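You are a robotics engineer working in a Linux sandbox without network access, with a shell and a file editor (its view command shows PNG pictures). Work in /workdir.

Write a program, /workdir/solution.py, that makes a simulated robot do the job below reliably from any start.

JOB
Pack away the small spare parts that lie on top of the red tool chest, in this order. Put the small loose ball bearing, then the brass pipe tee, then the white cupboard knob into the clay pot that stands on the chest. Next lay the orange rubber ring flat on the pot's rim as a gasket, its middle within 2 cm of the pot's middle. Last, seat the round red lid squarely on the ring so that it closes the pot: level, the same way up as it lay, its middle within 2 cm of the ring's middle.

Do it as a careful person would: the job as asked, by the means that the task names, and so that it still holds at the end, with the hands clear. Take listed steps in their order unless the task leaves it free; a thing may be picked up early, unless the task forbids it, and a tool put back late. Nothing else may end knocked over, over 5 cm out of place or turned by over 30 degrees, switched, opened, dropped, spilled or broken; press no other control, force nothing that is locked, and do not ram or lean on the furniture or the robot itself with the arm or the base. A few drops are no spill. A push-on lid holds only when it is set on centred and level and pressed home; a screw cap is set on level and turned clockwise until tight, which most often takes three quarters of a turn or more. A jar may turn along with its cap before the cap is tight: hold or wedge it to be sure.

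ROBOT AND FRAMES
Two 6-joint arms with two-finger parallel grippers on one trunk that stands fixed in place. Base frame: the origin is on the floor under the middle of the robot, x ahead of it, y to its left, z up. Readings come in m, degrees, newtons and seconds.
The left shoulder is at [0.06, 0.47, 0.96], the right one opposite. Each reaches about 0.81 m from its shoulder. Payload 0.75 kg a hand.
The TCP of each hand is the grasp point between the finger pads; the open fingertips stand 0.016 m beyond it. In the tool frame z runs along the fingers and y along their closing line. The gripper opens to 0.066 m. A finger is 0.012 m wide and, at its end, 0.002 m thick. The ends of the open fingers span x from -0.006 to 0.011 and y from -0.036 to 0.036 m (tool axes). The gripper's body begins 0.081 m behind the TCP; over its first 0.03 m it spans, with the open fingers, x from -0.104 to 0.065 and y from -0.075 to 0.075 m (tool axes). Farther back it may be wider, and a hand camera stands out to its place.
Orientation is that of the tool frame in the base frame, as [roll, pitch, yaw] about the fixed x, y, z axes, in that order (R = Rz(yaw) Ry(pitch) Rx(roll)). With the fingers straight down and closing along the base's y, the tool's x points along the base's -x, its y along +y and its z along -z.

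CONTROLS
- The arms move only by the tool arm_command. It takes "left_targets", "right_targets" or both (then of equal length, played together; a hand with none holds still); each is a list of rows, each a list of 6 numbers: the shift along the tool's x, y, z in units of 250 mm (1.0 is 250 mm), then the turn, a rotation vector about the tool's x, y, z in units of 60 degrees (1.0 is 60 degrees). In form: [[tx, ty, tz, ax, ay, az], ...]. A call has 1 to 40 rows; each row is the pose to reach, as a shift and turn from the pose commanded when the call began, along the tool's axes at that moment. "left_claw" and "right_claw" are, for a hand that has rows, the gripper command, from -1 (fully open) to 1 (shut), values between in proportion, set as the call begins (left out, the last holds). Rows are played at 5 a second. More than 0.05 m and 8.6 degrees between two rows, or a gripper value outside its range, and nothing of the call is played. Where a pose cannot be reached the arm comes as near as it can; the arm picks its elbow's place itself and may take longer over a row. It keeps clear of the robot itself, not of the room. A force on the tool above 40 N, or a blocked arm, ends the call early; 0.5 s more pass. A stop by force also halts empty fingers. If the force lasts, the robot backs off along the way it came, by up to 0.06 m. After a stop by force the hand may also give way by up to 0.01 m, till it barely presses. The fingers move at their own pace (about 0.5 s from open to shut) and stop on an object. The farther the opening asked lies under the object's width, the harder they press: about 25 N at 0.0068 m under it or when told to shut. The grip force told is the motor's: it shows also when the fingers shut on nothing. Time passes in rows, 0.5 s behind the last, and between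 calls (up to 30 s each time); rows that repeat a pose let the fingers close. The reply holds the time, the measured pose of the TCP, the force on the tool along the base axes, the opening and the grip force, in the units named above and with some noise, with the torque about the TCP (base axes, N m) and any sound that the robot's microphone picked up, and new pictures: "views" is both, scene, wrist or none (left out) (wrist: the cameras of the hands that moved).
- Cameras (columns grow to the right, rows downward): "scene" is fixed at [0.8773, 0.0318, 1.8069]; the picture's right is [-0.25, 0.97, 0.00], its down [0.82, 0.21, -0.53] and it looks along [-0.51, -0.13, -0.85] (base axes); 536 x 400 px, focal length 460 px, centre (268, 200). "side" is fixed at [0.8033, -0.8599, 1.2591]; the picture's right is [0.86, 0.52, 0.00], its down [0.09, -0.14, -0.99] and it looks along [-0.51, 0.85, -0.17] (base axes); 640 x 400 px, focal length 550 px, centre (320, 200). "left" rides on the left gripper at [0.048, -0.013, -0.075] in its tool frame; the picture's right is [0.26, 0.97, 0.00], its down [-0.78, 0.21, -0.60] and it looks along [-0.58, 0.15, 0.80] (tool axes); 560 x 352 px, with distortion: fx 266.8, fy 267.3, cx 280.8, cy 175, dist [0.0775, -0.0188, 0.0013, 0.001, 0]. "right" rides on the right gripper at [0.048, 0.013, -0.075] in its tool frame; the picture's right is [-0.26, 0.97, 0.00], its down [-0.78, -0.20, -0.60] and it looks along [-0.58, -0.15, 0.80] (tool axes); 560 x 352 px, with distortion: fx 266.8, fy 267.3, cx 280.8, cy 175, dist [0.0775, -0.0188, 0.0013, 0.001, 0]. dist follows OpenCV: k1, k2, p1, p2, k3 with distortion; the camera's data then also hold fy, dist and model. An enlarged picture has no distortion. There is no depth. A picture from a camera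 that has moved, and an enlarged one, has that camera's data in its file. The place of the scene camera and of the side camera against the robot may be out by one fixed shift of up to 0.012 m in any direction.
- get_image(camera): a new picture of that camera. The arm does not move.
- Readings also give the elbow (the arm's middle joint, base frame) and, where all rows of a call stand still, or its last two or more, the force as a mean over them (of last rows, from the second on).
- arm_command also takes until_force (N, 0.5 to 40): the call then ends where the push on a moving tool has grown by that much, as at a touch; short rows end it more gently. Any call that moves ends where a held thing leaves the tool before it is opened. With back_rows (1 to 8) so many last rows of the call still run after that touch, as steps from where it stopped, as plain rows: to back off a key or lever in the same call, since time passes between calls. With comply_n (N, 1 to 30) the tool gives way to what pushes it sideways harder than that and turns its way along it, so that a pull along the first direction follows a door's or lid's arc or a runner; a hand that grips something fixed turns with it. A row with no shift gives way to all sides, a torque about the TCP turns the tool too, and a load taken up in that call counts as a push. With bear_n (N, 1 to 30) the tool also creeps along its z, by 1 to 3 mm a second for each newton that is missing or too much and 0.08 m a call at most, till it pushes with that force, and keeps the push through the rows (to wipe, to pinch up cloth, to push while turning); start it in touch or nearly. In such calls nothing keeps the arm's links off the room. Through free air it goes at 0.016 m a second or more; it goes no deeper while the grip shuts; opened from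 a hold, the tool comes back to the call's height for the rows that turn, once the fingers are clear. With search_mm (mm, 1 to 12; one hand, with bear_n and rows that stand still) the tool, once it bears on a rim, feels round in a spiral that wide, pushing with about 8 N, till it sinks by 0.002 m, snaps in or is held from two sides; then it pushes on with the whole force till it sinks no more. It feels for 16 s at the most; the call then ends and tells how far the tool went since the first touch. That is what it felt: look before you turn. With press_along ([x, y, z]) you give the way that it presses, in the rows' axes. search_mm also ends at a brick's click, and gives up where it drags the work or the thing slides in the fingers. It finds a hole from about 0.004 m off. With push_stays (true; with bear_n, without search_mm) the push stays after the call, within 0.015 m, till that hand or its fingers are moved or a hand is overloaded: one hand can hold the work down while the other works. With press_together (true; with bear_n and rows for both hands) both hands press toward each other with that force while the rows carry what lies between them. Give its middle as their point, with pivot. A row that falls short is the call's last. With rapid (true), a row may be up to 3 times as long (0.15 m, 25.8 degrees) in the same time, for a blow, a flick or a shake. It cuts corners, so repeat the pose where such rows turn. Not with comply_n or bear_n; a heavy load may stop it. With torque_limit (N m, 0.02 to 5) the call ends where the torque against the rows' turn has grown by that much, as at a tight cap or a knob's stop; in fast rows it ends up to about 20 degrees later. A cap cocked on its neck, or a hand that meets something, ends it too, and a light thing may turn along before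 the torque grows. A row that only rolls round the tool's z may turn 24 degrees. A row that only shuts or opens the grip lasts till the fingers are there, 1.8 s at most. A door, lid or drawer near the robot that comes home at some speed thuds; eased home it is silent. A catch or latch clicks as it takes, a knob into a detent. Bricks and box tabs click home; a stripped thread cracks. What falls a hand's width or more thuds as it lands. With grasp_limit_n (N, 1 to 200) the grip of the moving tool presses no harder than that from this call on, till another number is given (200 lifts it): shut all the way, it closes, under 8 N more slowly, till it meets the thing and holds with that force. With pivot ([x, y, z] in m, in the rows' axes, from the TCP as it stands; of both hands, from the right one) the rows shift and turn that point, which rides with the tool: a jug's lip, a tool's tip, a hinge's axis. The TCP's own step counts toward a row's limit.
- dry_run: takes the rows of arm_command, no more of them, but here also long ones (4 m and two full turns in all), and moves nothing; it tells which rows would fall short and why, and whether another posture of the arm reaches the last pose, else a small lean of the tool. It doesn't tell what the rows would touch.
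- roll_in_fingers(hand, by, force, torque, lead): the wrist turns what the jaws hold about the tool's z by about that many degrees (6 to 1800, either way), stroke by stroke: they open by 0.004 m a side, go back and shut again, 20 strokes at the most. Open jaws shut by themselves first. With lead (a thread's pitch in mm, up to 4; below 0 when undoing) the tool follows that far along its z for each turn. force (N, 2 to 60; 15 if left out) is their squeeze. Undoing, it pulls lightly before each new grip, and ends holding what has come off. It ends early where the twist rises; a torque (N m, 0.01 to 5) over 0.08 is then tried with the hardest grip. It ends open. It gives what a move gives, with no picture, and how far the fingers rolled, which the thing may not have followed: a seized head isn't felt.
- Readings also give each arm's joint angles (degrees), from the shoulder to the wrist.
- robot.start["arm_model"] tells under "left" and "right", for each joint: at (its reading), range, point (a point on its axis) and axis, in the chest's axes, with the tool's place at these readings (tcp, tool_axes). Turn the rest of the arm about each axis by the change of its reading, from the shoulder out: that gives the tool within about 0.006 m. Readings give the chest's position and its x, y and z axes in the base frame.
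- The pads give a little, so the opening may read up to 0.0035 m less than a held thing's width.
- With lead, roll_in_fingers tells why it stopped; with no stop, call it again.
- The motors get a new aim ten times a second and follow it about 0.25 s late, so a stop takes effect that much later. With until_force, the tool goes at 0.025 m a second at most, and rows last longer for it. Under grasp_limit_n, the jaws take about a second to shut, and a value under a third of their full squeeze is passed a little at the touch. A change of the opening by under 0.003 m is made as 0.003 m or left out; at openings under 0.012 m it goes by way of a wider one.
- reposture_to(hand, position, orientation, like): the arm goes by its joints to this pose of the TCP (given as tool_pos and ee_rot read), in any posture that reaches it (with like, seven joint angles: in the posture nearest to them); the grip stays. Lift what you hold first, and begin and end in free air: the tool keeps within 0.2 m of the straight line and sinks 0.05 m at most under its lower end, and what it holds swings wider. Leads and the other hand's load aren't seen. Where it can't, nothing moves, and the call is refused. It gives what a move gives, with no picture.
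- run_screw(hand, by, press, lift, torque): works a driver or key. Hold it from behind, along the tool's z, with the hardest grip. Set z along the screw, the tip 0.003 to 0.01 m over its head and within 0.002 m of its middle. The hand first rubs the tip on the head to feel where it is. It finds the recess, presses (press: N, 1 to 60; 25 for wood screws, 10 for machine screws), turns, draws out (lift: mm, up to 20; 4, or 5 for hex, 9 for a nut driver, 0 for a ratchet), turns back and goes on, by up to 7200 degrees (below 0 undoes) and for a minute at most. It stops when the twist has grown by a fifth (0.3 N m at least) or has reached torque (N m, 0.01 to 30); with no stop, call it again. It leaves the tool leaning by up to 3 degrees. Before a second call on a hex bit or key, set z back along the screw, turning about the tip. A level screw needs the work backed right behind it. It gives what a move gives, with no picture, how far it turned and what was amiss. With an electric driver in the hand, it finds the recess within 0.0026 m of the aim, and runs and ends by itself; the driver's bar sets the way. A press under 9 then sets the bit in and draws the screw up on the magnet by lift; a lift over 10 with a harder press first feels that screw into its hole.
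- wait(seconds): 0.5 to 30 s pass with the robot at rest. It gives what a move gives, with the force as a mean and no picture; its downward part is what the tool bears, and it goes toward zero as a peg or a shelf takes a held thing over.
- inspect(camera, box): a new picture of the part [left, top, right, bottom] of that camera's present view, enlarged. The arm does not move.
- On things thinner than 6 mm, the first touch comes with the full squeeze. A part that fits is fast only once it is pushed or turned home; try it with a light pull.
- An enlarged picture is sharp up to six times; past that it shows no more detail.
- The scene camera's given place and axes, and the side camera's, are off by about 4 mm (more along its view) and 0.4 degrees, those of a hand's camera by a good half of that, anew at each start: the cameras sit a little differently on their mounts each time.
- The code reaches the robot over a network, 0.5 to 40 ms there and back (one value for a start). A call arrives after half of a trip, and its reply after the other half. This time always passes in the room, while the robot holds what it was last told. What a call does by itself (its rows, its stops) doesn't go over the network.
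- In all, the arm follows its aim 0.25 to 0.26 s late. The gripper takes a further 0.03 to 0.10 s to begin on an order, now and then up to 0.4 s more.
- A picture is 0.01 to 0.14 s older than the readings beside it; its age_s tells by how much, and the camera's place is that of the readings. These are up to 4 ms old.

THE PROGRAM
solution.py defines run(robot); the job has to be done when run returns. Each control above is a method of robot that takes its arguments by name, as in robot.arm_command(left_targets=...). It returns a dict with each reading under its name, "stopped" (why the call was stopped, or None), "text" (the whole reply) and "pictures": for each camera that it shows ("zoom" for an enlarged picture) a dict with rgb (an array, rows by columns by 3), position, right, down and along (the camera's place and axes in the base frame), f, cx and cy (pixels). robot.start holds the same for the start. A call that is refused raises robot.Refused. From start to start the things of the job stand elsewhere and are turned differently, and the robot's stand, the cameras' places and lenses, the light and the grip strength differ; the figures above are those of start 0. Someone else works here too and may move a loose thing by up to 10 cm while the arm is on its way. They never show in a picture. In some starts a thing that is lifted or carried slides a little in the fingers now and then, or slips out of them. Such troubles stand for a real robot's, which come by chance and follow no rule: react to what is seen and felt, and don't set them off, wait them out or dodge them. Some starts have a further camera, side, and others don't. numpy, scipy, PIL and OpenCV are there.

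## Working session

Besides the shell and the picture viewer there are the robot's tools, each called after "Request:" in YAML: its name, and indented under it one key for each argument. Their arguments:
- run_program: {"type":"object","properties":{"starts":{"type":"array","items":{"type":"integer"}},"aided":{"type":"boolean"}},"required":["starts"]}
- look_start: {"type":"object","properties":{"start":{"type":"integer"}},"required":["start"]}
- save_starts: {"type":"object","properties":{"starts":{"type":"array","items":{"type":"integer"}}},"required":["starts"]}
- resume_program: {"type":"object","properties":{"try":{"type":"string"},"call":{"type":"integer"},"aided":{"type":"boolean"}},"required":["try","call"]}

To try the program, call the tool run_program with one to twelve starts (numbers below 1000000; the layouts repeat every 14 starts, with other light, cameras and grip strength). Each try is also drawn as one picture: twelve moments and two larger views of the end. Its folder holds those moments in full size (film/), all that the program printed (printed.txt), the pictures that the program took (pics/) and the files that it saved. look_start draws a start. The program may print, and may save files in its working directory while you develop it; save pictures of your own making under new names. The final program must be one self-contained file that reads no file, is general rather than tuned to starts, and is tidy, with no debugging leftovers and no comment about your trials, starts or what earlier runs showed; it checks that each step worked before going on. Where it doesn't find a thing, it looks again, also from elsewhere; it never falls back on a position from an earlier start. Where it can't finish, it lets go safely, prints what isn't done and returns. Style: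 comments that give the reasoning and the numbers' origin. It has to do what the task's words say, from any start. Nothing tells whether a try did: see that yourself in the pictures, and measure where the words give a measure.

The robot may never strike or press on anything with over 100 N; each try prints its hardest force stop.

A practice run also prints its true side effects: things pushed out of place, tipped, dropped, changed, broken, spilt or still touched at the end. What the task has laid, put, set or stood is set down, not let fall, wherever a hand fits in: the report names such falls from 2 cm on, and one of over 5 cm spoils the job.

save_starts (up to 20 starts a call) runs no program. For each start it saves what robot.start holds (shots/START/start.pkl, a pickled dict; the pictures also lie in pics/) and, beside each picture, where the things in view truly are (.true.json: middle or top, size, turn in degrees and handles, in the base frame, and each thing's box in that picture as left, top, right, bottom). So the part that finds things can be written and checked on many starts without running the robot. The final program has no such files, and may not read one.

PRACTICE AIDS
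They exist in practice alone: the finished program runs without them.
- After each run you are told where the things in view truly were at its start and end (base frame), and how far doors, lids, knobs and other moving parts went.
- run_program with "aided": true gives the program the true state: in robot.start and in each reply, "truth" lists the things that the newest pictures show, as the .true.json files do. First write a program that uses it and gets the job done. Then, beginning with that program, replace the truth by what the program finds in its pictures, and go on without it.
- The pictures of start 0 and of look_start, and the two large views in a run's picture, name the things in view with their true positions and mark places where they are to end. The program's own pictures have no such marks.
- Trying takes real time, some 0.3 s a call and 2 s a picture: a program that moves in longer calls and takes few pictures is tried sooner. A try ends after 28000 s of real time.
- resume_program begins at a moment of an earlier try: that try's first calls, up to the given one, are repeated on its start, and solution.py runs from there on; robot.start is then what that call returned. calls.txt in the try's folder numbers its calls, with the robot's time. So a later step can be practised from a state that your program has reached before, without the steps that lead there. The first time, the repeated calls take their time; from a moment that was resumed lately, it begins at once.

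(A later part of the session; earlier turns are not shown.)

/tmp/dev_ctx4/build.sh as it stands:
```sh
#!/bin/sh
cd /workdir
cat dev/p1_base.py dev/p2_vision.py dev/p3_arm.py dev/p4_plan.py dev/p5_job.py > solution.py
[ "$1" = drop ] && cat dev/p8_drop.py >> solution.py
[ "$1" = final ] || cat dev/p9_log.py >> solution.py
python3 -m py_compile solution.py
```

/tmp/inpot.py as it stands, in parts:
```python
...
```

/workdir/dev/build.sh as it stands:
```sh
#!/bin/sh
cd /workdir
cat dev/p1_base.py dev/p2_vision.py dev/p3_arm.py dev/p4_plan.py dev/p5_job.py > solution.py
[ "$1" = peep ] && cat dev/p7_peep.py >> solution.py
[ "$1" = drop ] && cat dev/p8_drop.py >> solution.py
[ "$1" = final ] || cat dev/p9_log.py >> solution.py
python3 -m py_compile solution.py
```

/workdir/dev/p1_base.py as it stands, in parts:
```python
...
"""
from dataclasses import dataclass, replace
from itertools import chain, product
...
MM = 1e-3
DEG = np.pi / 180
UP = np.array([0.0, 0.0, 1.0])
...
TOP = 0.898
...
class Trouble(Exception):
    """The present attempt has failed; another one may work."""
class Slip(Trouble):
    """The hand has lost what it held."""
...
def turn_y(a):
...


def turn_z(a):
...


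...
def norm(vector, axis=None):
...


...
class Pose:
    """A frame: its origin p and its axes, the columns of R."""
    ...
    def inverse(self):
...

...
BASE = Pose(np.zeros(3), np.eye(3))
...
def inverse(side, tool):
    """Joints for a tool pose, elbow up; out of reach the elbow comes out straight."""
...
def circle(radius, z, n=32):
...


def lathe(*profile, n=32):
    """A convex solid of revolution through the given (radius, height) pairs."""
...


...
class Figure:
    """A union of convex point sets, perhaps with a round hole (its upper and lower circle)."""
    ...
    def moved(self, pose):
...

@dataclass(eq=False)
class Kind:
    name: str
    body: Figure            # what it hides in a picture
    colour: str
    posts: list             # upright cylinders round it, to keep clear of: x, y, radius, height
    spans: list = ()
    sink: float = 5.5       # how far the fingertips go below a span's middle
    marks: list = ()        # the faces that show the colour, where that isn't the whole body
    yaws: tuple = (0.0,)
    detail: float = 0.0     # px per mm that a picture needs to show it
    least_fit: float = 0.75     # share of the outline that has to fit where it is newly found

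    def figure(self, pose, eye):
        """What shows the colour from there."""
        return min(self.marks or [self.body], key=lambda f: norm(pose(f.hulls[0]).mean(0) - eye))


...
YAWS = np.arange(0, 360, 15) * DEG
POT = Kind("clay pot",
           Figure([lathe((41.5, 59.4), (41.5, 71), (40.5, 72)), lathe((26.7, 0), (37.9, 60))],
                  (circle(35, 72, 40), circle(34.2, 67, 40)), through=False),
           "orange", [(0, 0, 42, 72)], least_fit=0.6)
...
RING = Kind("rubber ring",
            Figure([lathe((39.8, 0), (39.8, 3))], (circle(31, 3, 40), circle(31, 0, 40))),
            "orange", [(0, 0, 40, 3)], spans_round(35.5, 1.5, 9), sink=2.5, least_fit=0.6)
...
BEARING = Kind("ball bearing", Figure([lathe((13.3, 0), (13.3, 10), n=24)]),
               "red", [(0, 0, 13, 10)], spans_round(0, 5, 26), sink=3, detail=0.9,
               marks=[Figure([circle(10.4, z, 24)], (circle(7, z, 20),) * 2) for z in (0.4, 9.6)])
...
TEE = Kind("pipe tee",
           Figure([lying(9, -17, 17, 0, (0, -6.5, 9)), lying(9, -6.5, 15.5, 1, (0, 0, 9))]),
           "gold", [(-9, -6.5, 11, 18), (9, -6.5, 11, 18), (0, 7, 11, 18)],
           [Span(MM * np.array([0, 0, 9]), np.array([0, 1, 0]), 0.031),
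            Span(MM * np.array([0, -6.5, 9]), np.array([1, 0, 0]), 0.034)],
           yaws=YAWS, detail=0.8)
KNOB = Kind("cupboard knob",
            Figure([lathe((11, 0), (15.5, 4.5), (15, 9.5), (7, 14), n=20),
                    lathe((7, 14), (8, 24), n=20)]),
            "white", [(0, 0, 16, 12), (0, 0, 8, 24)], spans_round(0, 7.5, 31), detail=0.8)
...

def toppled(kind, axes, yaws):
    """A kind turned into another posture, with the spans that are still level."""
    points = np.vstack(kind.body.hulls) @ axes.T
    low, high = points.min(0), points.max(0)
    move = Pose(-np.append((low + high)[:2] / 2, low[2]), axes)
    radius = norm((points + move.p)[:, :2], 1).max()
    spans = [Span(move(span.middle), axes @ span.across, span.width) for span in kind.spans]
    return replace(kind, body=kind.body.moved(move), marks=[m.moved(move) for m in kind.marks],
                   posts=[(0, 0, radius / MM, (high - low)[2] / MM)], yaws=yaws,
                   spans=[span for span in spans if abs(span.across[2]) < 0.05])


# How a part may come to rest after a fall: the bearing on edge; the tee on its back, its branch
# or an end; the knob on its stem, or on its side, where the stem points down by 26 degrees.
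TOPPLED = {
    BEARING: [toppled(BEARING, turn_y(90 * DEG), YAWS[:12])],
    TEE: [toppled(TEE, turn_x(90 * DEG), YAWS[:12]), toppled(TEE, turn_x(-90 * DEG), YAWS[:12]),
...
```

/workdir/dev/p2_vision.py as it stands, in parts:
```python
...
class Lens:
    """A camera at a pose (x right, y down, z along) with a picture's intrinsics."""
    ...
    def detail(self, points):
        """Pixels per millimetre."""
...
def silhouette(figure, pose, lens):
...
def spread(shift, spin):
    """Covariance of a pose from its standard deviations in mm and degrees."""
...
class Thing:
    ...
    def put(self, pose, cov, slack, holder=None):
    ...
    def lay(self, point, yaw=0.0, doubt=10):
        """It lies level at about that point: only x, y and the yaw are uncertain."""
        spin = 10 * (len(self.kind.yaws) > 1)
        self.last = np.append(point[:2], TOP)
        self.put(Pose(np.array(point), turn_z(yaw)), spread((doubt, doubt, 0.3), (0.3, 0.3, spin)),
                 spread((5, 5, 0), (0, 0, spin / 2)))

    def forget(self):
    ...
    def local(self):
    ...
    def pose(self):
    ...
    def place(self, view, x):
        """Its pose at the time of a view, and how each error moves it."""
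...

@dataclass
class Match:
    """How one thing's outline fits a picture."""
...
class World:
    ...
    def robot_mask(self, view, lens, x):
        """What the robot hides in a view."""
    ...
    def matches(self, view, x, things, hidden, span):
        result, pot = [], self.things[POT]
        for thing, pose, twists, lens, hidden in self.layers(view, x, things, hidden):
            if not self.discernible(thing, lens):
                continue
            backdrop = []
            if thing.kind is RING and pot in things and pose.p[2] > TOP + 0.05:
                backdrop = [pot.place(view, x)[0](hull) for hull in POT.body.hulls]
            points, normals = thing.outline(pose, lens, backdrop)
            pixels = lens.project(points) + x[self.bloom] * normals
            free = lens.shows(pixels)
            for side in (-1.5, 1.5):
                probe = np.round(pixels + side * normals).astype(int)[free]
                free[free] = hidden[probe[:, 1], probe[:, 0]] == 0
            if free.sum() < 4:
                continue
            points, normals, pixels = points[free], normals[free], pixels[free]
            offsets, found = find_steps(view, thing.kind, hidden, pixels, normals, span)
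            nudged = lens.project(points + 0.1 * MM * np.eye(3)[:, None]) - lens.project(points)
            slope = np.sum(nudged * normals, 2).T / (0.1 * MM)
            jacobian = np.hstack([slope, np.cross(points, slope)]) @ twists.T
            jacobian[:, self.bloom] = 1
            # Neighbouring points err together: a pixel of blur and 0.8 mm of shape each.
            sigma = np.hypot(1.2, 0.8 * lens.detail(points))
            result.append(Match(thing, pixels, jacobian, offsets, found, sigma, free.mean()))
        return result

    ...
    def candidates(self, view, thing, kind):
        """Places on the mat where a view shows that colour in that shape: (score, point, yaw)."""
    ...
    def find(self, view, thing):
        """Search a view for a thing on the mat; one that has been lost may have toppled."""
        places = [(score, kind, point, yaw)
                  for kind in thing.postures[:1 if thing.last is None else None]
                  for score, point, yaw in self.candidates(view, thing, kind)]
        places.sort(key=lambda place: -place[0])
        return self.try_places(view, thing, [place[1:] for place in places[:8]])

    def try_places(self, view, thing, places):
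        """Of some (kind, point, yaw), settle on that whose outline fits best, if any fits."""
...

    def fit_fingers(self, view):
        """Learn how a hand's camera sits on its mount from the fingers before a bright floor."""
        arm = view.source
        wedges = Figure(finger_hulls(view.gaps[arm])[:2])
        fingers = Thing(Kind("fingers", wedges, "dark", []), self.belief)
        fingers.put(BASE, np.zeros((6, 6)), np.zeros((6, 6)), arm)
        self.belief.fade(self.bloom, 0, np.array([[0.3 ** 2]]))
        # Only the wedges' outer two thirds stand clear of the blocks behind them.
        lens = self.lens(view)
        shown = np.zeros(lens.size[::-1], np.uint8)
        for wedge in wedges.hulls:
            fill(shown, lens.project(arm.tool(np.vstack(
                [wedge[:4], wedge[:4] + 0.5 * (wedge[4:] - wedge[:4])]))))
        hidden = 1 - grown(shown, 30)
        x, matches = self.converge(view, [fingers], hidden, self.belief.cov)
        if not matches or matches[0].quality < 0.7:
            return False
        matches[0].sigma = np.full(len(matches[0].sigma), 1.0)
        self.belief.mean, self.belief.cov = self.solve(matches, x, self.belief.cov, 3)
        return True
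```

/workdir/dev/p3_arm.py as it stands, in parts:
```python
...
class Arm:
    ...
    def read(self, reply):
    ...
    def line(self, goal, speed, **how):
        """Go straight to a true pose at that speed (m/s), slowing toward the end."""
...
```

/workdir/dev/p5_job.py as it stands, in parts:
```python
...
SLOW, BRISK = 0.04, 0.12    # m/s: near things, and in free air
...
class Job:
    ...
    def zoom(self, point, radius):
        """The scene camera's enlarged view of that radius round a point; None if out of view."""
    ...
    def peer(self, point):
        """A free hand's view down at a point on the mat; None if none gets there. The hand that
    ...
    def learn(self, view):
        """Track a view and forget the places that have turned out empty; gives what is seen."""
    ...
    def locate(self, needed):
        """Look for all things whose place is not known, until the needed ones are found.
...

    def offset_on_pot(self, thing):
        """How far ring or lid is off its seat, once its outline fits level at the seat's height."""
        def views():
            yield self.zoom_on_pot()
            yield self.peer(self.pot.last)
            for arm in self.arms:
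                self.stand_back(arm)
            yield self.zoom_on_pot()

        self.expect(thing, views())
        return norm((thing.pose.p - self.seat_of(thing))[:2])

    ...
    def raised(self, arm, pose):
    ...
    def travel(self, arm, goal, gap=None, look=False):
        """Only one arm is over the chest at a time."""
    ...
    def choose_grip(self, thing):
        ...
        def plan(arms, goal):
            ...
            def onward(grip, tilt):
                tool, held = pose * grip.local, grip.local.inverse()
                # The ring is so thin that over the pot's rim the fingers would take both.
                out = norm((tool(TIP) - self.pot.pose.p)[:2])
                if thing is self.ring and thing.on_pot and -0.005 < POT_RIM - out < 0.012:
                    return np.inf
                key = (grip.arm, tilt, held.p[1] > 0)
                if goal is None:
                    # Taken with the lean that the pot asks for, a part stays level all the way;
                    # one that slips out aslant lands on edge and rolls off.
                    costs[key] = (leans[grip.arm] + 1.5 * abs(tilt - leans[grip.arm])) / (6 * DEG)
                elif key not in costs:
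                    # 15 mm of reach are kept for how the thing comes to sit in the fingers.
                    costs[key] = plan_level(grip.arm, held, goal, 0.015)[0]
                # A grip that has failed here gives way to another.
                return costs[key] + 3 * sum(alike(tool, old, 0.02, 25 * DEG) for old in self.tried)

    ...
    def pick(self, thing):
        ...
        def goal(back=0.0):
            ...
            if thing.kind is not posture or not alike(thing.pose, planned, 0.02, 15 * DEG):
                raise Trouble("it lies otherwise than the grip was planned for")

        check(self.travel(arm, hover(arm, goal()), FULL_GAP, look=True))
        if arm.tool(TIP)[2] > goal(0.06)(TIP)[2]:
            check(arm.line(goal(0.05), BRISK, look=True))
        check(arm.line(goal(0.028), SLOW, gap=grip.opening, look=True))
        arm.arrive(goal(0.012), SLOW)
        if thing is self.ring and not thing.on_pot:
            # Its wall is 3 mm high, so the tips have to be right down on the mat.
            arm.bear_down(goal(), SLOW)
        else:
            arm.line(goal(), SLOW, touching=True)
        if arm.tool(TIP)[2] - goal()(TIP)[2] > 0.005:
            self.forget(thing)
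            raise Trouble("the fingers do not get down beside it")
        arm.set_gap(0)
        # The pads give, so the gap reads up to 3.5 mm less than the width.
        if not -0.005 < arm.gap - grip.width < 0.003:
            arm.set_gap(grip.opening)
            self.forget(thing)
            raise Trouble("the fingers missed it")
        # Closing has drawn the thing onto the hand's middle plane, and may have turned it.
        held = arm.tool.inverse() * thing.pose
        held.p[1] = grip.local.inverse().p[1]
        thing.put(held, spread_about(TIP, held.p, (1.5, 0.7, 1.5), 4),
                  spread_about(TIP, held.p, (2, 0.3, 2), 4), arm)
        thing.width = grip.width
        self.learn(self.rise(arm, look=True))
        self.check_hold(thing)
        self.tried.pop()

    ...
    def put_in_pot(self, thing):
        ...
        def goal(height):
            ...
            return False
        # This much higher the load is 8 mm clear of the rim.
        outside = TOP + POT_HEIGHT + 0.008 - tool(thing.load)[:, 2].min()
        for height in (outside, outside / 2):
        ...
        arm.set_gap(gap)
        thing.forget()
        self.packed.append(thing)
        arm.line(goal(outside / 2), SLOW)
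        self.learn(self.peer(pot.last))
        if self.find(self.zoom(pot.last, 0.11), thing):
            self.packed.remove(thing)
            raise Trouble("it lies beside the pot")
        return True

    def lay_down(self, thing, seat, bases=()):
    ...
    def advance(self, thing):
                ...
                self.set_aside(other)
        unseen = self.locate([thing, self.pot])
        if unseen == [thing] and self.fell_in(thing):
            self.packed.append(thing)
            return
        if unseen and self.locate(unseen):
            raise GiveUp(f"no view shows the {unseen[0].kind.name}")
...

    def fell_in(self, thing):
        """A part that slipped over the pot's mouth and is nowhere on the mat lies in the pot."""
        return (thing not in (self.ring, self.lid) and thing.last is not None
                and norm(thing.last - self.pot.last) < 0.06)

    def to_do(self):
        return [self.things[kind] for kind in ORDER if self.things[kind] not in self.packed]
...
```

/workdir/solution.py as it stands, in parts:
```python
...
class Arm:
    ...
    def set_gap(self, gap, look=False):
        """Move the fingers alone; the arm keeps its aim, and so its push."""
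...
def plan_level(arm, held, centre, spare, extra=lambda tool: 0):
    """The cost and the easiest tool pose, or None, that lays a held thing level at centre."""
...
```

View /tmp/a.png

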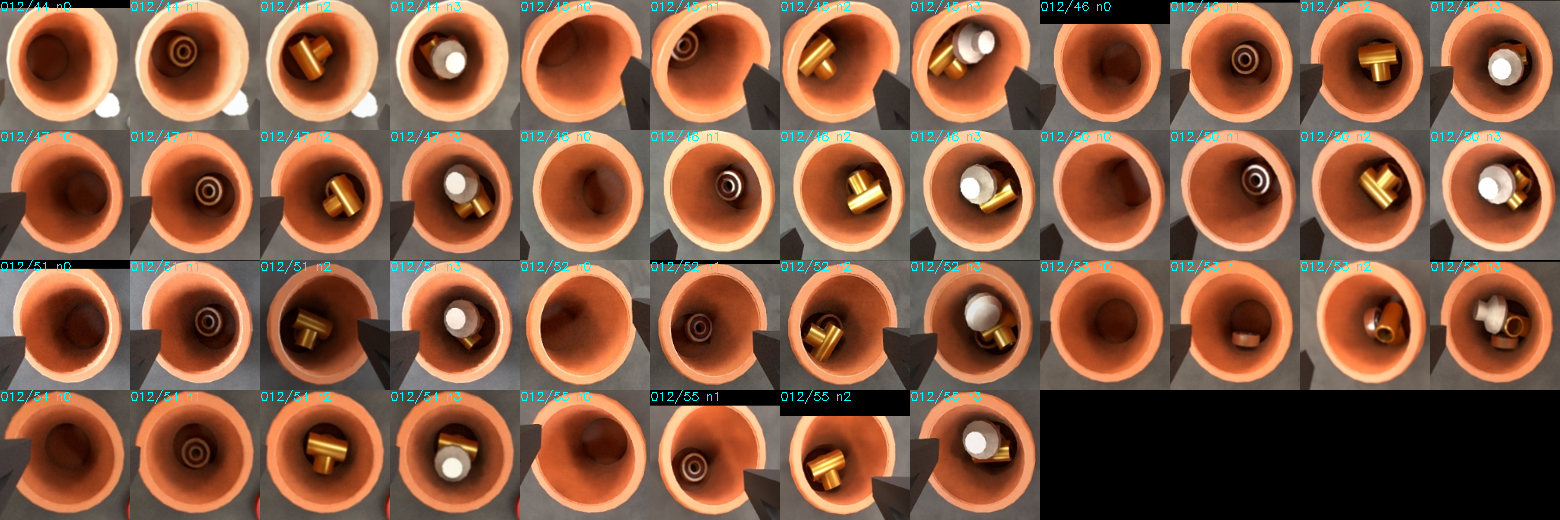

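```bash
cd /workdir; cat > /tmp/inpot2.py <<'E'
exec(open('/tmp/inpot.py').read().split("if __name__")[0])
def meas(r):
    lens=Lens(Pose(*r['lens']),r['picture']); at=Pose(r['pot'],np.eye(3))
    inside=silhouette(Figure([circle(32,72)]),at,lens)&silhouette(Figure([lathe((23.5,5),(29,40))]),at,lens)&~r['hid']
    rgb=cv2.GaussianBlur(r['picture']['rgb'].astype(np.float32),(0,0),.7)
    hue,sat,val=cv2.split(cv2.cvtColor(rgb,cv2.COLOR_RGB2HSV)); hue=(hue+90)%360-90
    wall=silhouette(Figure([circle(32,72)]),at,lens)&~r['hid']
    h0,s0=np.median(hue[wall>0]),np.median(sat[wall>0])
    g=rgb[...,1]; top=cv2.morphologyEx(g,cv2.MORPH_TOPHAT,np.ones((13,13),np.uint8))
    a=lambda m:(m&(inside>0)).sum()/lens.detail(r['pot']+.015*UP)**2
    return [a(top>8),a(top>12),a(top>16),a((hue>h0+10)&(sat>.5*s0)),a((hue>h0+6)&(sat>s0)),a((sat<.55*s0)),a((sat<.55*s0)&(val>80)),h0,s0*100]
T={}
for r in R: T.setdefault(r['part'],[]).append(meas(r))
np.set_printoptions(precision=0,suppress=True,linewidth=200)
for j,n in enumerate('top8 top12 top16 yel10 yel6 pale pale80 h0 s0'.split()):
    print(n.ljust(7),' | '.join(k+' '+' '.join(f'{x:.0f}' for x in sorted(np.array(v)[:,j])[:3]+sorted(np.array(v)[:,j])[-3:]) for k,v in sorted(T.items())))
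E
python3 /tmp/inpot2.py; python3 dev/replay.py 012_start49 0 30 2>&1 | cut -c1-150 | grep -v miss | head -50
```

```text
top8    n0 0 0 0 1 12 14 | n1 234 261 440 513 516 544 | n2 542 626 634 802 817 879 | n3 466 534 563 1036 1037 1078
top12   n0 0 0 0 0 0 0 | n1 145 232 388 467 481 499 | n2 473 488 551 751 754 825 | n3 340 413 426 872 875 992
top16   n0 0 0 0 0 0 0 | n1 86 207 335 437 453 459 | n2 387 429 484 705 708 770 | n3 274 303 309 753 790 913
yel10   n0 0 0 0 0 0 0 | n1 0 0 0 15 21 47 | n2 73 242 391 550 566 602 | n3 20 37 60 281 310 311
yel6    n0 0 0 0 0 0 0 | n1 0 0 0 3 8 11 | n2 156 179 217 353 372 404 | n3 29 48 49 213 243 288
pale    n0 0 0 0 0 0 0 | n1 0 0 0 111 164 259 | n2 0 1 35 74 135 249 | n3 690 733 779 979 994 1002
pale80  n0 0 0 0 0 0 0 | n1 0 0 0 104 160 246 | n2 0 1 35 74 135 249 | n3 690 729 773 977 993 1002
h0      n0 15 16 16 17 17 17 | n1 16 16 16 17 17 18 | n2 16 17 17 18 18 19 | n3 17 17 17 18 19 19
s0      n0 76 78 78 82 83 83 | n1 75 77 77 80 80 81 | n2 75 77 77 81 81 88 | n3 70 70 72 76 77 78
1 left 29 rows tip (243.8 615.7 183.0) tilt 16 gap 65.9 F [11.6, 8.6, 8.2]  
2 right 26 rows tip (244.2 -616.2 183.0) tilt 16 gap 65.9 F [10.1, -6.5, 5.0]  
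  4 view scene  
  4 view scene pot+1.00 
  4 view scene ring+1.00 pot+1.00 
  4 view scene ring+1.00 pot+1.00 blk+1.00 
  4 view scene ring+1.00 lid+1.00 pot+1.00 blk+1.00 
  5 view scene pot+0.99 blk+0.96 
  5 view scene pot+0.99 brg+1.00 blk+1.00 
  5 view scene pot+0.98 tee+0.96 brg+1.00 blk+1.00 
  5 view scene pot+1.00 knob+1.00 tee+0.96 brg+1.00 blk+1.00 
6 right 33 rows tip (472.3 -51.0 123.5) tilt 24 gap 65.9 F [-13.7, -15.2, -5.2] pot(-41.0 -1.7) 
  6 view right knob+1.00 pot+1.00 brg+1.00 tee+0.94 blk+0.68 
  7 view scene ring+1.00 lid+1.00 pot+1.00 blk+0.92 
8 right 35 rows tip (434.6 -188.3 122.1) tilt 20 gap 65.9 F [12.1, 8.9, 2.5] brg(-32.8 -26.3) 
  8 view right brg+1.00 knob+1.00 blk+0.84 tee+1.00 pot+0.88 ring+0.97 
9 right 7 rows tip (455.0 -174.7 48.8) tilt 20 gap 65.9 F [0.8, 1.9, 6.3] brg(-13.3 -12.2) 
  9 view right brg+1.00 knob+0.96 blk+0.88 tee+1.00 pot+0.88 
10 right 6 rows tip (459.1 -168.6 27.4) tilt 19 gap 42.0 F [-4.6, -3.8, 3.0] brg(-9.0 -6.2) 
  10 view right brg+1.00 knob+0.96 blk?1.00 tee+1.00 pot+0.88 
11 right 5 rows tip (464.9 -164.2 14.5) tilt 20 gap 42.0 F [-2.2, -2.8, 4.2] brg(-3.2 -1.9) 
12 right 4 rows tip (467.1 -162.8 2.1) tilt 20 gap 42.0 F [-11.5, -8.7, 3.3] brg(-1.0 -0.4) 
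13 right 4 rows tip (469.2 -161.5 2.4) tilt 20 gap 26.7 F [-4.8, -4.2, 3.4] brg(1.1 0.9) 
14 right 4 rows tip (469.4 -161.8 12.0) tilt 20 gap 26.7 F [-0.5, 0.5, -9.2] tee(-76.3 2.7) 
15 right 4 rows tip (469.1 -162.2 32.8) tilt 20 gap 26.7 F [-0.6, -1.0, -9.6] tee(-76.6 2.3) 
  15 view right brg+1.00 knob+1.00 blk+0.90 pot?0.83 brg@(-46.7 -114.2 30.4)t1 true(-46.0 -115.0 35.0)t0
16 right 13 rows tip (513.3 -51.3 96.3) tilt 20 gap 26.7 F [-22.1, -20.2, -9.3] pot(-2.6 -3.3) 
  16 view right brg+1.00 pot+0.94 brg@(0.2 -3.4 93.6)t0 true(0.0 -4.0 100.0)t0
17 right 5 rows tip (516.5 -46.0 78.4) tilt 20 gap 26.7 F [-22.6, -21.5, -9.1] pot(1.6 2.5) 
  17 view right brg+1.00 pot+1.00 brg@(2.7 2.5 75.4)t1 true(2.0 2.0 82.0)t0
18 right 5 rows tip (521.3 -42.0 70.3) tilt 20 gap 26.7 F [-17.3, -16.0, -4.4] pot(6.6 6.5) 
  18 view right brg+1.00 pot+0.98 brg@(7.3 6.5 67.2)t1 true(6.0 6.0 73.0)t0
19 right 6 rows tip (522.7 -40.2 48.0) tilt 20 gap 26.7 F [24.2, 21.5, 4.4] pot(7.9 8.1) 
20 right 4 rows tip (522.6 -40.2 48.1) tilt 20 gap 30.8 F [23.9, 20.8, 5.6] pot(7.8 8.1) 
21 right 5 rows tip (522.0 -41.3 66.5) tilt 20 gap 30.8 F [-23.1, -20.7, -6.8] pot(7.2 7.1) 
22 right 6 rows tip (502.9 -59.6 115.1) tilt 19 gap 30.8 F [19.7, 18.3, 4.4] pot(-11.9 -11.2) 
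23 right 36 rows tip (476.6 -54.1 124.7) tilt 25 gap 65.8 F [12.4, 11.5, 1.0] pot(-38.2 -5.8) 
  23 view right knob+1.00 pot+1.00 tee+0.97 blk+0.71 
  24 view scene pot+1.00 knob+0.90 ??0.00 tee+0.93 blk+0.96 
  24 view scene pot+1.00 knob+1.00 ??0.12 tee+0.98 blk+0.96 
  24 view scene pot+1.00 knob+1.00 ??0.18 tee+1.00 blk+0.96 
  24 view scene pot+1.00 knob+0.97 ??0.24 tee+0.94 blk+0.96 
  24 view scene pot+0.99 knob+1.00 brg?0.20 tee+0.96 blk+0.96 
  24 view scene pot+0.98 knob+0.97 brg?0.18 tee+0.98 blk+0.96 
  25 view scene ring+1.00 lid+1.00 pot+1.00 blk+0.88 
26 right 28 rows tip (502.8 -170.3 120.6) tilt 20 gap 65.8 F [8.1, 7.7, -0.4] tee(-42.8 -4.9) 
  26 view right tee+0.98 pot+0.95 blk+0.80 
27 right 7 rows tip (529.7 -164.5 55.0) tilt 20 gap 65.8 F [0.7, 1.6, 5.6] tee(-16.0 1.2) 
  27 view right tee+1.00 pot?0.50 blk+0.88 
28 right 6 rows tip (536.5 -165.6 31.4) tilt 20 gap 46.8 F [2.1, 1.2, 5.7] tee(-9.5 -0.5) 
```

```bash
cd /workdir; python3 - <<'E'
import sys; sys.path.insert(0,'dev'); from sub import sub
sub('p2_vision.py','''    def fit_fingers(self, view):''','''    def shows_in_pot(self, view, kind):
        """Whether a view from above shows the part that goes in last. The bearing alone draws
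        fine bright lines on the smooth clay; the tee is yellower than both, the knob paler."""
        lens, pot = self.lens(view), self.things[POT].pose
        mouth = (silhouette(Figure([circle(32, 72)]), pot, lens)
                 > self.robot_mask(view, lens, self.belief.mean))
        hue, sat, _ = cv2.split(cv2.cvtColor(view.smooth, cv2.COLOR_RGB2HSV))
        hue = (hue + 90) % 360 - 90
        clay_hue, clay_sat = np.median(hue[mouth]), np.median(sat[mouth])
        lines = cv2.morphologyEx(view.smooth[..., 1], cv2.MORPH_TOPHAT, np.ones((13, 13), np.uint8))
        # The least areas (mm2) lie between what each part shows and what those under it can.
        sign, least = {BEARING: (lines > 12, 40),
                       TEE: ((hue > clay_hue + 6) & (sat > clay_sat), 50),
                       KNOB: (sat < 0.55 * clay_sat, 420)}[kind]
        heap = silhouette(Figure([lathe((23.5, 5), (29, 40))]), pot, lens) > 0
        return np.sum(sign & mouth & heap) > least * lens.detail(pot.p + 0.015 * UP) ** 2

    def fit_fingers(self, view):''')
sub('p5_job.py','''        thing.forget()
        self.packed.append(thing)
        arm.line(goal(outside / 2), SLOW)
        self.learn(self.peer(pot.last))
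        if self.find(self.zoom(pot.last, 0.11), thing):
            self.packed.remove(thing)
            raise Trouble("it lies beside the pot")
        return True
''','''        thing.forget()
        arm.line(goal(outside / 2), SLOW)
        # It may have slid under another part. Let go below the rim, it is inside all the same,
        # unless a search of the mat finds it.
        if self.is_in_pot(thing) or self.locate([thing]):
            self.packed.append(thing)
        return True
''','''        unseen = self.locate([thing, self.pot])
        if unseen == [thing] and self.fell_in(thing):
            self.packed.append(thing)
            return
''','''        if self.is_in_pot(thing):
            self.packed.append(thing)
            return
        unseen = self.locate([thing, self.pot])
''','''    def fell_in(self, thing):
        """A part that slipped over the pot's mouth and is nowhere on the mat lies in the pot."""
        return (thing not in (self.ring, self.lid) and thing.last is not None
                and norm(thing.last - self.pot.last) < 0.06)

''','','''    def offset_on_pot(self, thing):''','''    def is_in_pot(self, thing):
        """Whether a part that has left the fingers near the pot shows in it, and not beside it."""
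        if (thing in (self.ring, self.lid) or thing.rest or thing.last is None or not self.pot.rest
                or norm(thing.last - self.pot.last) > 0.08):
            return False
        view = self.peer(self.pot.last)
        return (self.pot in self.learn(view) and self.world.shows_in_pot(view, thing.postures[0])
                and not self.find(self.zoom(self.pot.last, 0.11), thing))

    def offset_on_pot(self, thing):''')
E
dev/build.sh drop; python3 dev/replay_h.py 012_start49 0 9999 -q 2>&1 | tail -5; ls /tmp/inpot; python3 dev/replay.py 011_start40 2>&1 | grep -n -A60 "rubber ring: test drop" | cut -c1-170 | head -70
```

```text
DIVERGED 7 get_image arm_command
012_start44.pkl
012_start45.pkl
012_start46.pkl
012_start47.pkl
012_start48.pkl
012_start50.pkl
012_start51.pkl
012_start52.pkl
012_start53.pkl
012_start54.pkl
012_start55.pkl
174:rubber ring: test drop from 33
175-116 left 4 rows tip (507.2 187.7 109.2) tilt 20 gap 21.1 F [-1.2, 0.5, -8.4] lid(10.0 -10.6) 
176-117 left 3 rows tip (504.6 189.1 119.0) tilt 20 gap 21.1 F [0.7, 0.4, -8.6] lid(7.3 -9.2) 
177-  118 view scene blk+0.97 lid+0.91 pot+0.96 
178-  118 view scene blk+0.97 ring+0.66 lid+1.00 pot+0.93 
179-119 left 11 rows tip (545.1 216.7 120.1) tilt 12 gap 66.0 F [-25.7, 11.8, -11.9] ring(7.8 44.9) 
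180-  119 view left lid+0.81 ring+0.62 pot?0.12 
181-120 left 7 rows tip (569.5 186.3 47.8) tilt 12 gap 66.0 F [-27.2, 13.1, -7.1] ring(31.4 17.1) 
182-  120 view left lid?0.86 ring+0.55 
183-121 left 6 rows tip (571.7 186.7 27.5) tilt 12 gap 25.2 F [2.4, -1.7, 5.8] ring(31.6 15.9) 
184-  121 view left lid?0.44 ring?0.35 
185-  121 view left lid?0.44 ring?0.14 
186-  122 view scene ring+0.55 lid+0.97 pot+1.00 
187-rubber ring: it is not seen where it was
188-123 left 4 rows tip (570.7 189.0 39.0) tilt 12 gap 25.2 F [-26.6, 12.7, -7.5] lid(73.1 -10.5) 
189-124 left 7 rows tip (542.6 216.9 120.1) tilt 12 gap 25.2 F [2.2, -2.0, -7.4] lid(45.1 17.4) 
190-  125 view scene blk+0.97 lid+1.00 pot+0.98 
191-  125 view scene blk+0.97 ring+0.67 lid+1.00 pot+0.98 
192-126 left 21 rows tip (498.6 148.0 119.7) tilt 12 gap 66.0 F [12.8, -10.7, 1.8] ring(-38.5 -23.9) 
193-  126 view left lid+0.87 ring?0.05 
194-  126 view left lid+0.87 ring?0.40 
195-  127 view scene ring?0.27 lid+0.90 pot+1.00 
196-rubber ring: it is not seen where it was
197-  128 view scene blk+0.92 lid+0.91 pot+0.96 
198-  128 view scene blk+0.92 ring+0.64 lid+1.00 pot+0.96 
199-129 left 9 rows tip (483.9 165.9 122.0) tilt 4 gap 66.0 F [1.2, -2.3, -5.0] lid(-12.8 -32.4) 
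200-  129 view left lid+0.91 ring+0.56 
201-130 left 7 rows tip (518.9 144.2 49.7) tilt 4 gap 66.0 F [-17.2, 11.9, -2.9] ring(-22.0 -27.0) 
202-  130 view left lid+0.85 ring?0.46 
203-  130 view left lid+0.88 ring?0.32 
204-  131 view scene ring?0.28 lid+0.91 pot?0.59 
205-rubber ring: it is not seen where it was
206-132 left 4 rows tip (519.7 144.8 60.5) tilt 4 gap 66.0 F [-26.2, 19.2, -8.9] lid(22.4 -53.8) 
207-133 left 6 rows tip (492.4 163.0 118.9) tilt 4 gap 66.0 F [25.1, -18.4, 7.1] lid(-5.0 -35.6) 
208-  134 view scene blk+1.00 lid+0.86 pot+1.00 
209-  134 view scene blk+1.00 ring+0.66 lid+0.95 pot+0.94 
210-135 left 6 rows tip (521.7 218.8 122.1) tilt 4 gap 66.0 F [18.1, -10.4, 3.3] lid(24.7 20.5) 
211-  135 view left lid+0.85 ring+0.70 
212-136 left 7 rows tip (553.1 205.1 50.3) tilt 4 gap 66.0 F [-25.3, 12.9, -5.2] ring(13.3 35.1) 
213-  136 view left lid+0.89 ring?0.34 
214-  136 view left lid+0.89 ring?0.18 
215-  137 view scene ring?0.30 lid+0.89 pot+1.00 
216-rubber ring: it is not seen where it was
217-138 left 4 rows tip (551.7 206.4 60.4) tilt 4 gap 66.0 F [-25.6, 12.6, -9.0] lid(54.2 6.9) 
218-139 left 6 rows tip (525.9 221.7 120.8) tilt 4 gap 66.0 F [9.7, -6.3, -2.2] lid(28.5 22.2) 
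219-  140 view scene blk+1.00 lid+0.86 pot+0.96 
220-  140 view scene blk+1.00 ring+0.67 lid+0.95 pot+0.98 
221-141 left 18 rows tip (569.4 232.8 114.0) tilt 28 gap 66.0 F [9.7, -3.1, 6.2] ring(32.2 60.8) 
222-  141 view left lid+0.83 ring?0.07 pot?0.33 blk+0.77 
223-  141 view left lid+0.83 ring?0.09 pot?0.33 blk+0.80 
224-  142 view scene ring?0.30 lid+0.90 pot+1.00 
225-rubber ring: it is not seen where it was
226-  143 view scene blk+0.97 lid+0.91 pot+0.98 
227-  143 view scene blk+0.97 ring+0.66 lid+1.00 pot+0.96 
228-144 left 32 rows tip (489.1 121.6 125.9) tilt 28 gap 66.0 F [8.5, -9.1, 0.9] ring(-48.1 -50.3) 
229-  144 view left lid+0.88 ring?0.09 
230-  144 view left lid+0.88 ring?0.10 
231-  145 view scene ring?0.30 lid+0.89 pot+1.00 
232-rubber ring: it is not seen where it was
233-  146 view scene blk+1.00 lid+0.86 pot+0.93 
234-  146 view scene blk+1.00 ring+0.67 lid+1.00 pot+0.92 
```

```bash
cd /workdir; python3 dev/truth.py 011_start42 "jar ring" | tail -c 300; python3 dev/truth.py 011_start42 "clay pot"; python3 - <<'E'
import sys; sys.path.insert(0,'dev'); from sub import sub
sub('p1_base.py','''@dataclass
class Pose:''','''@dataclass(eq=False)
class Pose:''','''    least_fit: float = 0.75     # share of the outline that has to fit where it is newly found
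''','''    least_fit: float = 0.75     # share of the outline that has to fit where it is newly found
    upright: Pose = BASE    # in a toppled posture: the frame of the usual one
    wobble: float = 0.0     # degrees by which its tilt may differ
''','''def toppled(kind, axes, yaws):
    """A kind turned into another posture, with the spans that are still level."""''','''def toppled(kind, axes, yaws, wobble=0.0):
    """A kind turned into another posture, with the spans that are still about level."""''',
'''    return replace(kind, body=kind.body.moved(move), marks=[m.moved(move) for m in kind.marks],
                   posts=[(0, 0, radius / MM, (high - low)[2] / MM)], yaws=yaws,
                   spans=[span for span in spans if abs(span.across[2]) < 0.05])
''','''    return Kind(kind.name, kind.body.moved(move), kind.colour,
                [(0, 0, radius / MM, (high - low)[2] / MM)],
                [span for span in spans if abs(span.across[2]) < 0.13],
                marks=[mark.moved(move) for mark in kind.marks],
                yaws=yaws, detail=kind.detail, upright=move, wobble=wobble)
''','''# How a part may come to rest after a fall: the bearing on edge; the tee on its back, its branch
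# or an end; the knob on its stem, or on its side, where the stem points down by 26 degrees.
TOPPLED = {
''','''# How a thing may come to rest after a fall: the ring propped up on another thing; the bearing on
# edge; the tee on its back, its branch or an end; the knob on its stem, or on its side, where
# the stem points down by 26 degrees.
TOPPLED = {
    RING: [toppled(RING, turn_y(tilt * DEG), YAWS[::1 + (tilt < 30)], wobble=5)
           for tilt in (10, 25, 40, 55, 70)],
''','from dataclasses import dataclass, replace','from dataclasses import dataclass')
sub('p2_vision.py','''        """It lies level at about that point: only x, y and the yaw are uncertain."""
        spin = 10 * (len(self.kind.yaws) > 1)
        self.last = np.append(point[:2], TOP)
        self.put(Pose(np.array(point), turn_z(yaw)), spread((doubt, doubt, 0.3), (0.3, 0.3, spin)),
                 spread((5, 5, 0), (0, 0, spin / 2)))
''','''        """It lies at about that point; unless it is propped up, its height and tilt are known."""
        spin, wobble = 10 * (len(self.kind.yaws) > 1), self.kind.wobble
        self.last = np.append(point[:2], TOP)
        self.put(Pose(np.array(point), turn_z(yaw)),
                 spread((doubt, doubt, 0.3 + wobble / 2), (0.3 + wobble, 0.3 + wobble, spin)),
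                 spread((5, 5, wobble / 4), np.array([wobble, wobble, spin]) / 2))
''','''            if thing.kind is RING and pot in things and pose.p[2] > TOP + 0.05:
''','''            if thing is self.things[RING] and pot in things and (
                    pose.p[2] > TOP + 0.05 or thing.kind is not RING):
''','''        places = [(score, kind, point, yaw)
                  for kind in thing.postures[:1 if thing.last is None else None]
                  for score, point, yaw in self.candidates(view, thing, kind)]
        places.sort(key=lambda place: -place[0])
        return self.try_places(view, thing, [place[1:] for place in places[:8]])
''','''        groups = [thing.postures[:1], thing.postures[1:] if thing.last is not None else []]

        def places():
            for kinds in groups:
                found = [(score, kind, point, yaw) for kind in kinds
                         for score, point, yaw in self.candidates(view, thing, kind)]
                yield from (place[1:] for place in sorted(found, key=lambda place: -place[0])[:6])

        return self.try_places(view, thing, places())
''')
sub('p5_job.py','''                tool, held = pose * grip.local, grip.local.inverse()
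''','''                tool, held = pose * grip.local, grip.local.inverse() * thing.kind.upright
''','''                key = (grip.arm, tilt, held.p[1] > 0)
''','''                key = (grip.arm, *held.R[:, 2].round(2), held.p[1] > 0)
''','''        if thing is self.ring and not thing.on_pot:
''','''        if thing.kind is RING and not thing.on_pot:
''','''        held.p[1] = grip.local.inverse().p[1]
''','''        held.p[1] = grip.local.inverse().p[1]
        held, thing.kind = held * thing.kind.upright, thing.postures[0]
''')
E
cat > dev/p7_peep.py <<'E'


# test of the recovery: lets the ring fall against another thing
ORDER = (RING,)
_carry, _DROPS = Job.carry, []
def _prop(job, thing, plan, check):
    if not _DROPS:
        _DROPS.append(1)
        arm = thing.holder
        rng = np.random.default_rng(int(abs(arm.robot.start['right_tool_pos'][0]) * 1e4 + abs(arm.robot.start['left_tool_pos'][0]) * 1e5))
        other, d = (job.lid, rng.uniform(.035, .06)) if rng.random() < .3 else (job.pot, rng.uniform(.035, .06))
        way = thing.pose.p - other.pose.p; way[2] = 0
        spot = other.pose.p + d * way / norm(way)
        job.travel(arm, job.raised(arm, plan_level(arm, thing.local, spot + .012 * UP, 0.002)[1]))
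        try: arm.set_gap(thing.width + .012)
        except Slip: pass
        raise Slip(f'test drop at {other.kind.name} {d * 1e3:.0f}')
    return _carry(job, thing, plan, check)
Job.carry = _prop
E
dev/build.sh peep; python3 - <<'E'
exec(open('/workdir/solution.py').read().split('# test of the recovery')[0])
for k,v in TOPPLED.items(): print(k.name,[(len(t.spans),round(t.posts[0][2]),round(t.posts[0][3])) for t in v])
E
cat dev/testlost.py; python3 dev/replay.py 011_start42 2>&1 | grep -A12 "rubber ring: test drop" | cut -c1-170
```

```text
0:(588 208 1) y11 t0 | 134:(592 204 2) y1 t1 | 135:(590 205 9) y1 t1 | 136:(586 208 32) y1 t1 | 137:(525 131 94) y-15 t1 | 138:(520 128 39) y-39 t79
0:(487 92 36) y-60 t0 | 90:(487 92 36) y-59 t0
rubber ring [(18, 40, 17), (6, 40, 36), (6, 40, 53), (2, 40, 67), (2, 40, 76)]
ball bearing [(1, 14, 27)]
pipe tee [(1, 19, 31), (1, 19, 31), (1, 18, 34)]
cupboard knob [(18, 16, 24), (1, 17, 30)]
"""testlost.py RUN kind first [last]: replays a try with its own code, and lets the present code search each view for that thing"""
import sys,subprocess,os,pickle
run,k,lo=sys.argv[1],sys.argv[2],int(sys.argv[3]); hi=int(sys.argv[4]) if len(sys.argv)>4 else 9999
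if not os.path.exists(f'/tmp/cases/{run}.pkl'): subprocess.run(['python3','dev/cases.py',run])
sys.argv=['x']
exec(open('dev/testq.py').read().split("if __name__")[0])
ims=[];labs=[]
for c in pickle.load(open(f'/tmp/cases/{run}.pkl','rb')):
    if not lo<=c['i']<=hi: continue
    c['things'].pop(k,None); w,v,hid=setup(c); t=w.things[K[k][1]]; t.last=np.zeros(3)
    T={t['name']:t for t in c['truth'] or []}.get(K[k][0])
    ok=w.find(v,t)
    if ok:
        q=w.track(v)[0].get(t,0); print(c['i'],c['src'],'posture',t.postures.index(t.kind),f'q {q:.2f}',np.round(t.pose.p*1e3),round(np.degrees(np.arctan2(t.pose.R[1,0],t.pose.R[0,0]))),T and (T['centre'],T['tilt'])); ims.append(crop(w,v,hid,t)); labs.append(c['i'])
    elif T and w.lens(v).shows(w.lens(v).project(np.array(T['centre']))) and w.lens(v).detail(np.array(T['centre']))>.9:
        print(c['i'],c['src'],'not found'); t.lay(np.append(T['centre'][:2],TOP)); ims.append(crop(w,v,hid*0+1,t)); labs.append(f"{c['i']} no")
if ims: mont(ims[:40],10,'/tmp/a.png',1,labs)
rubber ring: test drop from 92
139 left 4 rows tip (465.3 86.6 109.7) tilt 12 gap 21.6 F [-21.1, 19.1, -11.5] pot(-22.4 -6.7) 
140 left 3 rows tip (464.4 88.1 123.3) tilt 12 gap 21.6 F [-5.9, 4.4, -10.3] pot(-23.3 -5.2) 
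  141 view scene pot+0.97 lid+0.88 blk+0.89 
  141 view scene ring?0.34 pot+0.97 lid+0.88 blk+0.89 
  141 view scene pot?0.90 lid+0.75 blk+0.89 ring@(0.0 -0.0 72.0)t0 true(33.0 36.0 39.0)t79
  141 view scene pot+1.00 lid+0.88 blk+0.89 ring@(18.1 0.0 72.0)t0 true(33.0 36.0 39.0)t79
  141 view scene pot+0.96 lid+0.88 blk+0.89 ring@(9.0 15.6 72.0)t0 true(33.0 36.0 39.0)t79
  141 view scene pot+0.96 lid+0.88 blk+0.89 ring@(-8.9 15.7 72.0)t0 true(33.0 36.0 39.0)t79
  141 view scene pot+0.96 lid+0.75 blk+0.89 ring@(-17.9 0.0 72.0)t0 true(33.0 36.0 39.0)t79
  141 view scene pot+0.97 lid+0.88 blk+0.89 ring@(-8.9 -15.5 72.0)t0 true(33.0 36.0 39.0)t79
  141 view scene pot+0.96 lid+0.75 blk+0.89 ring@(9.2 -15.4 72.0)t0 true(33.0 36.0 39.0)t79
  142 view scene pot+0.95 lid+1.00 
```

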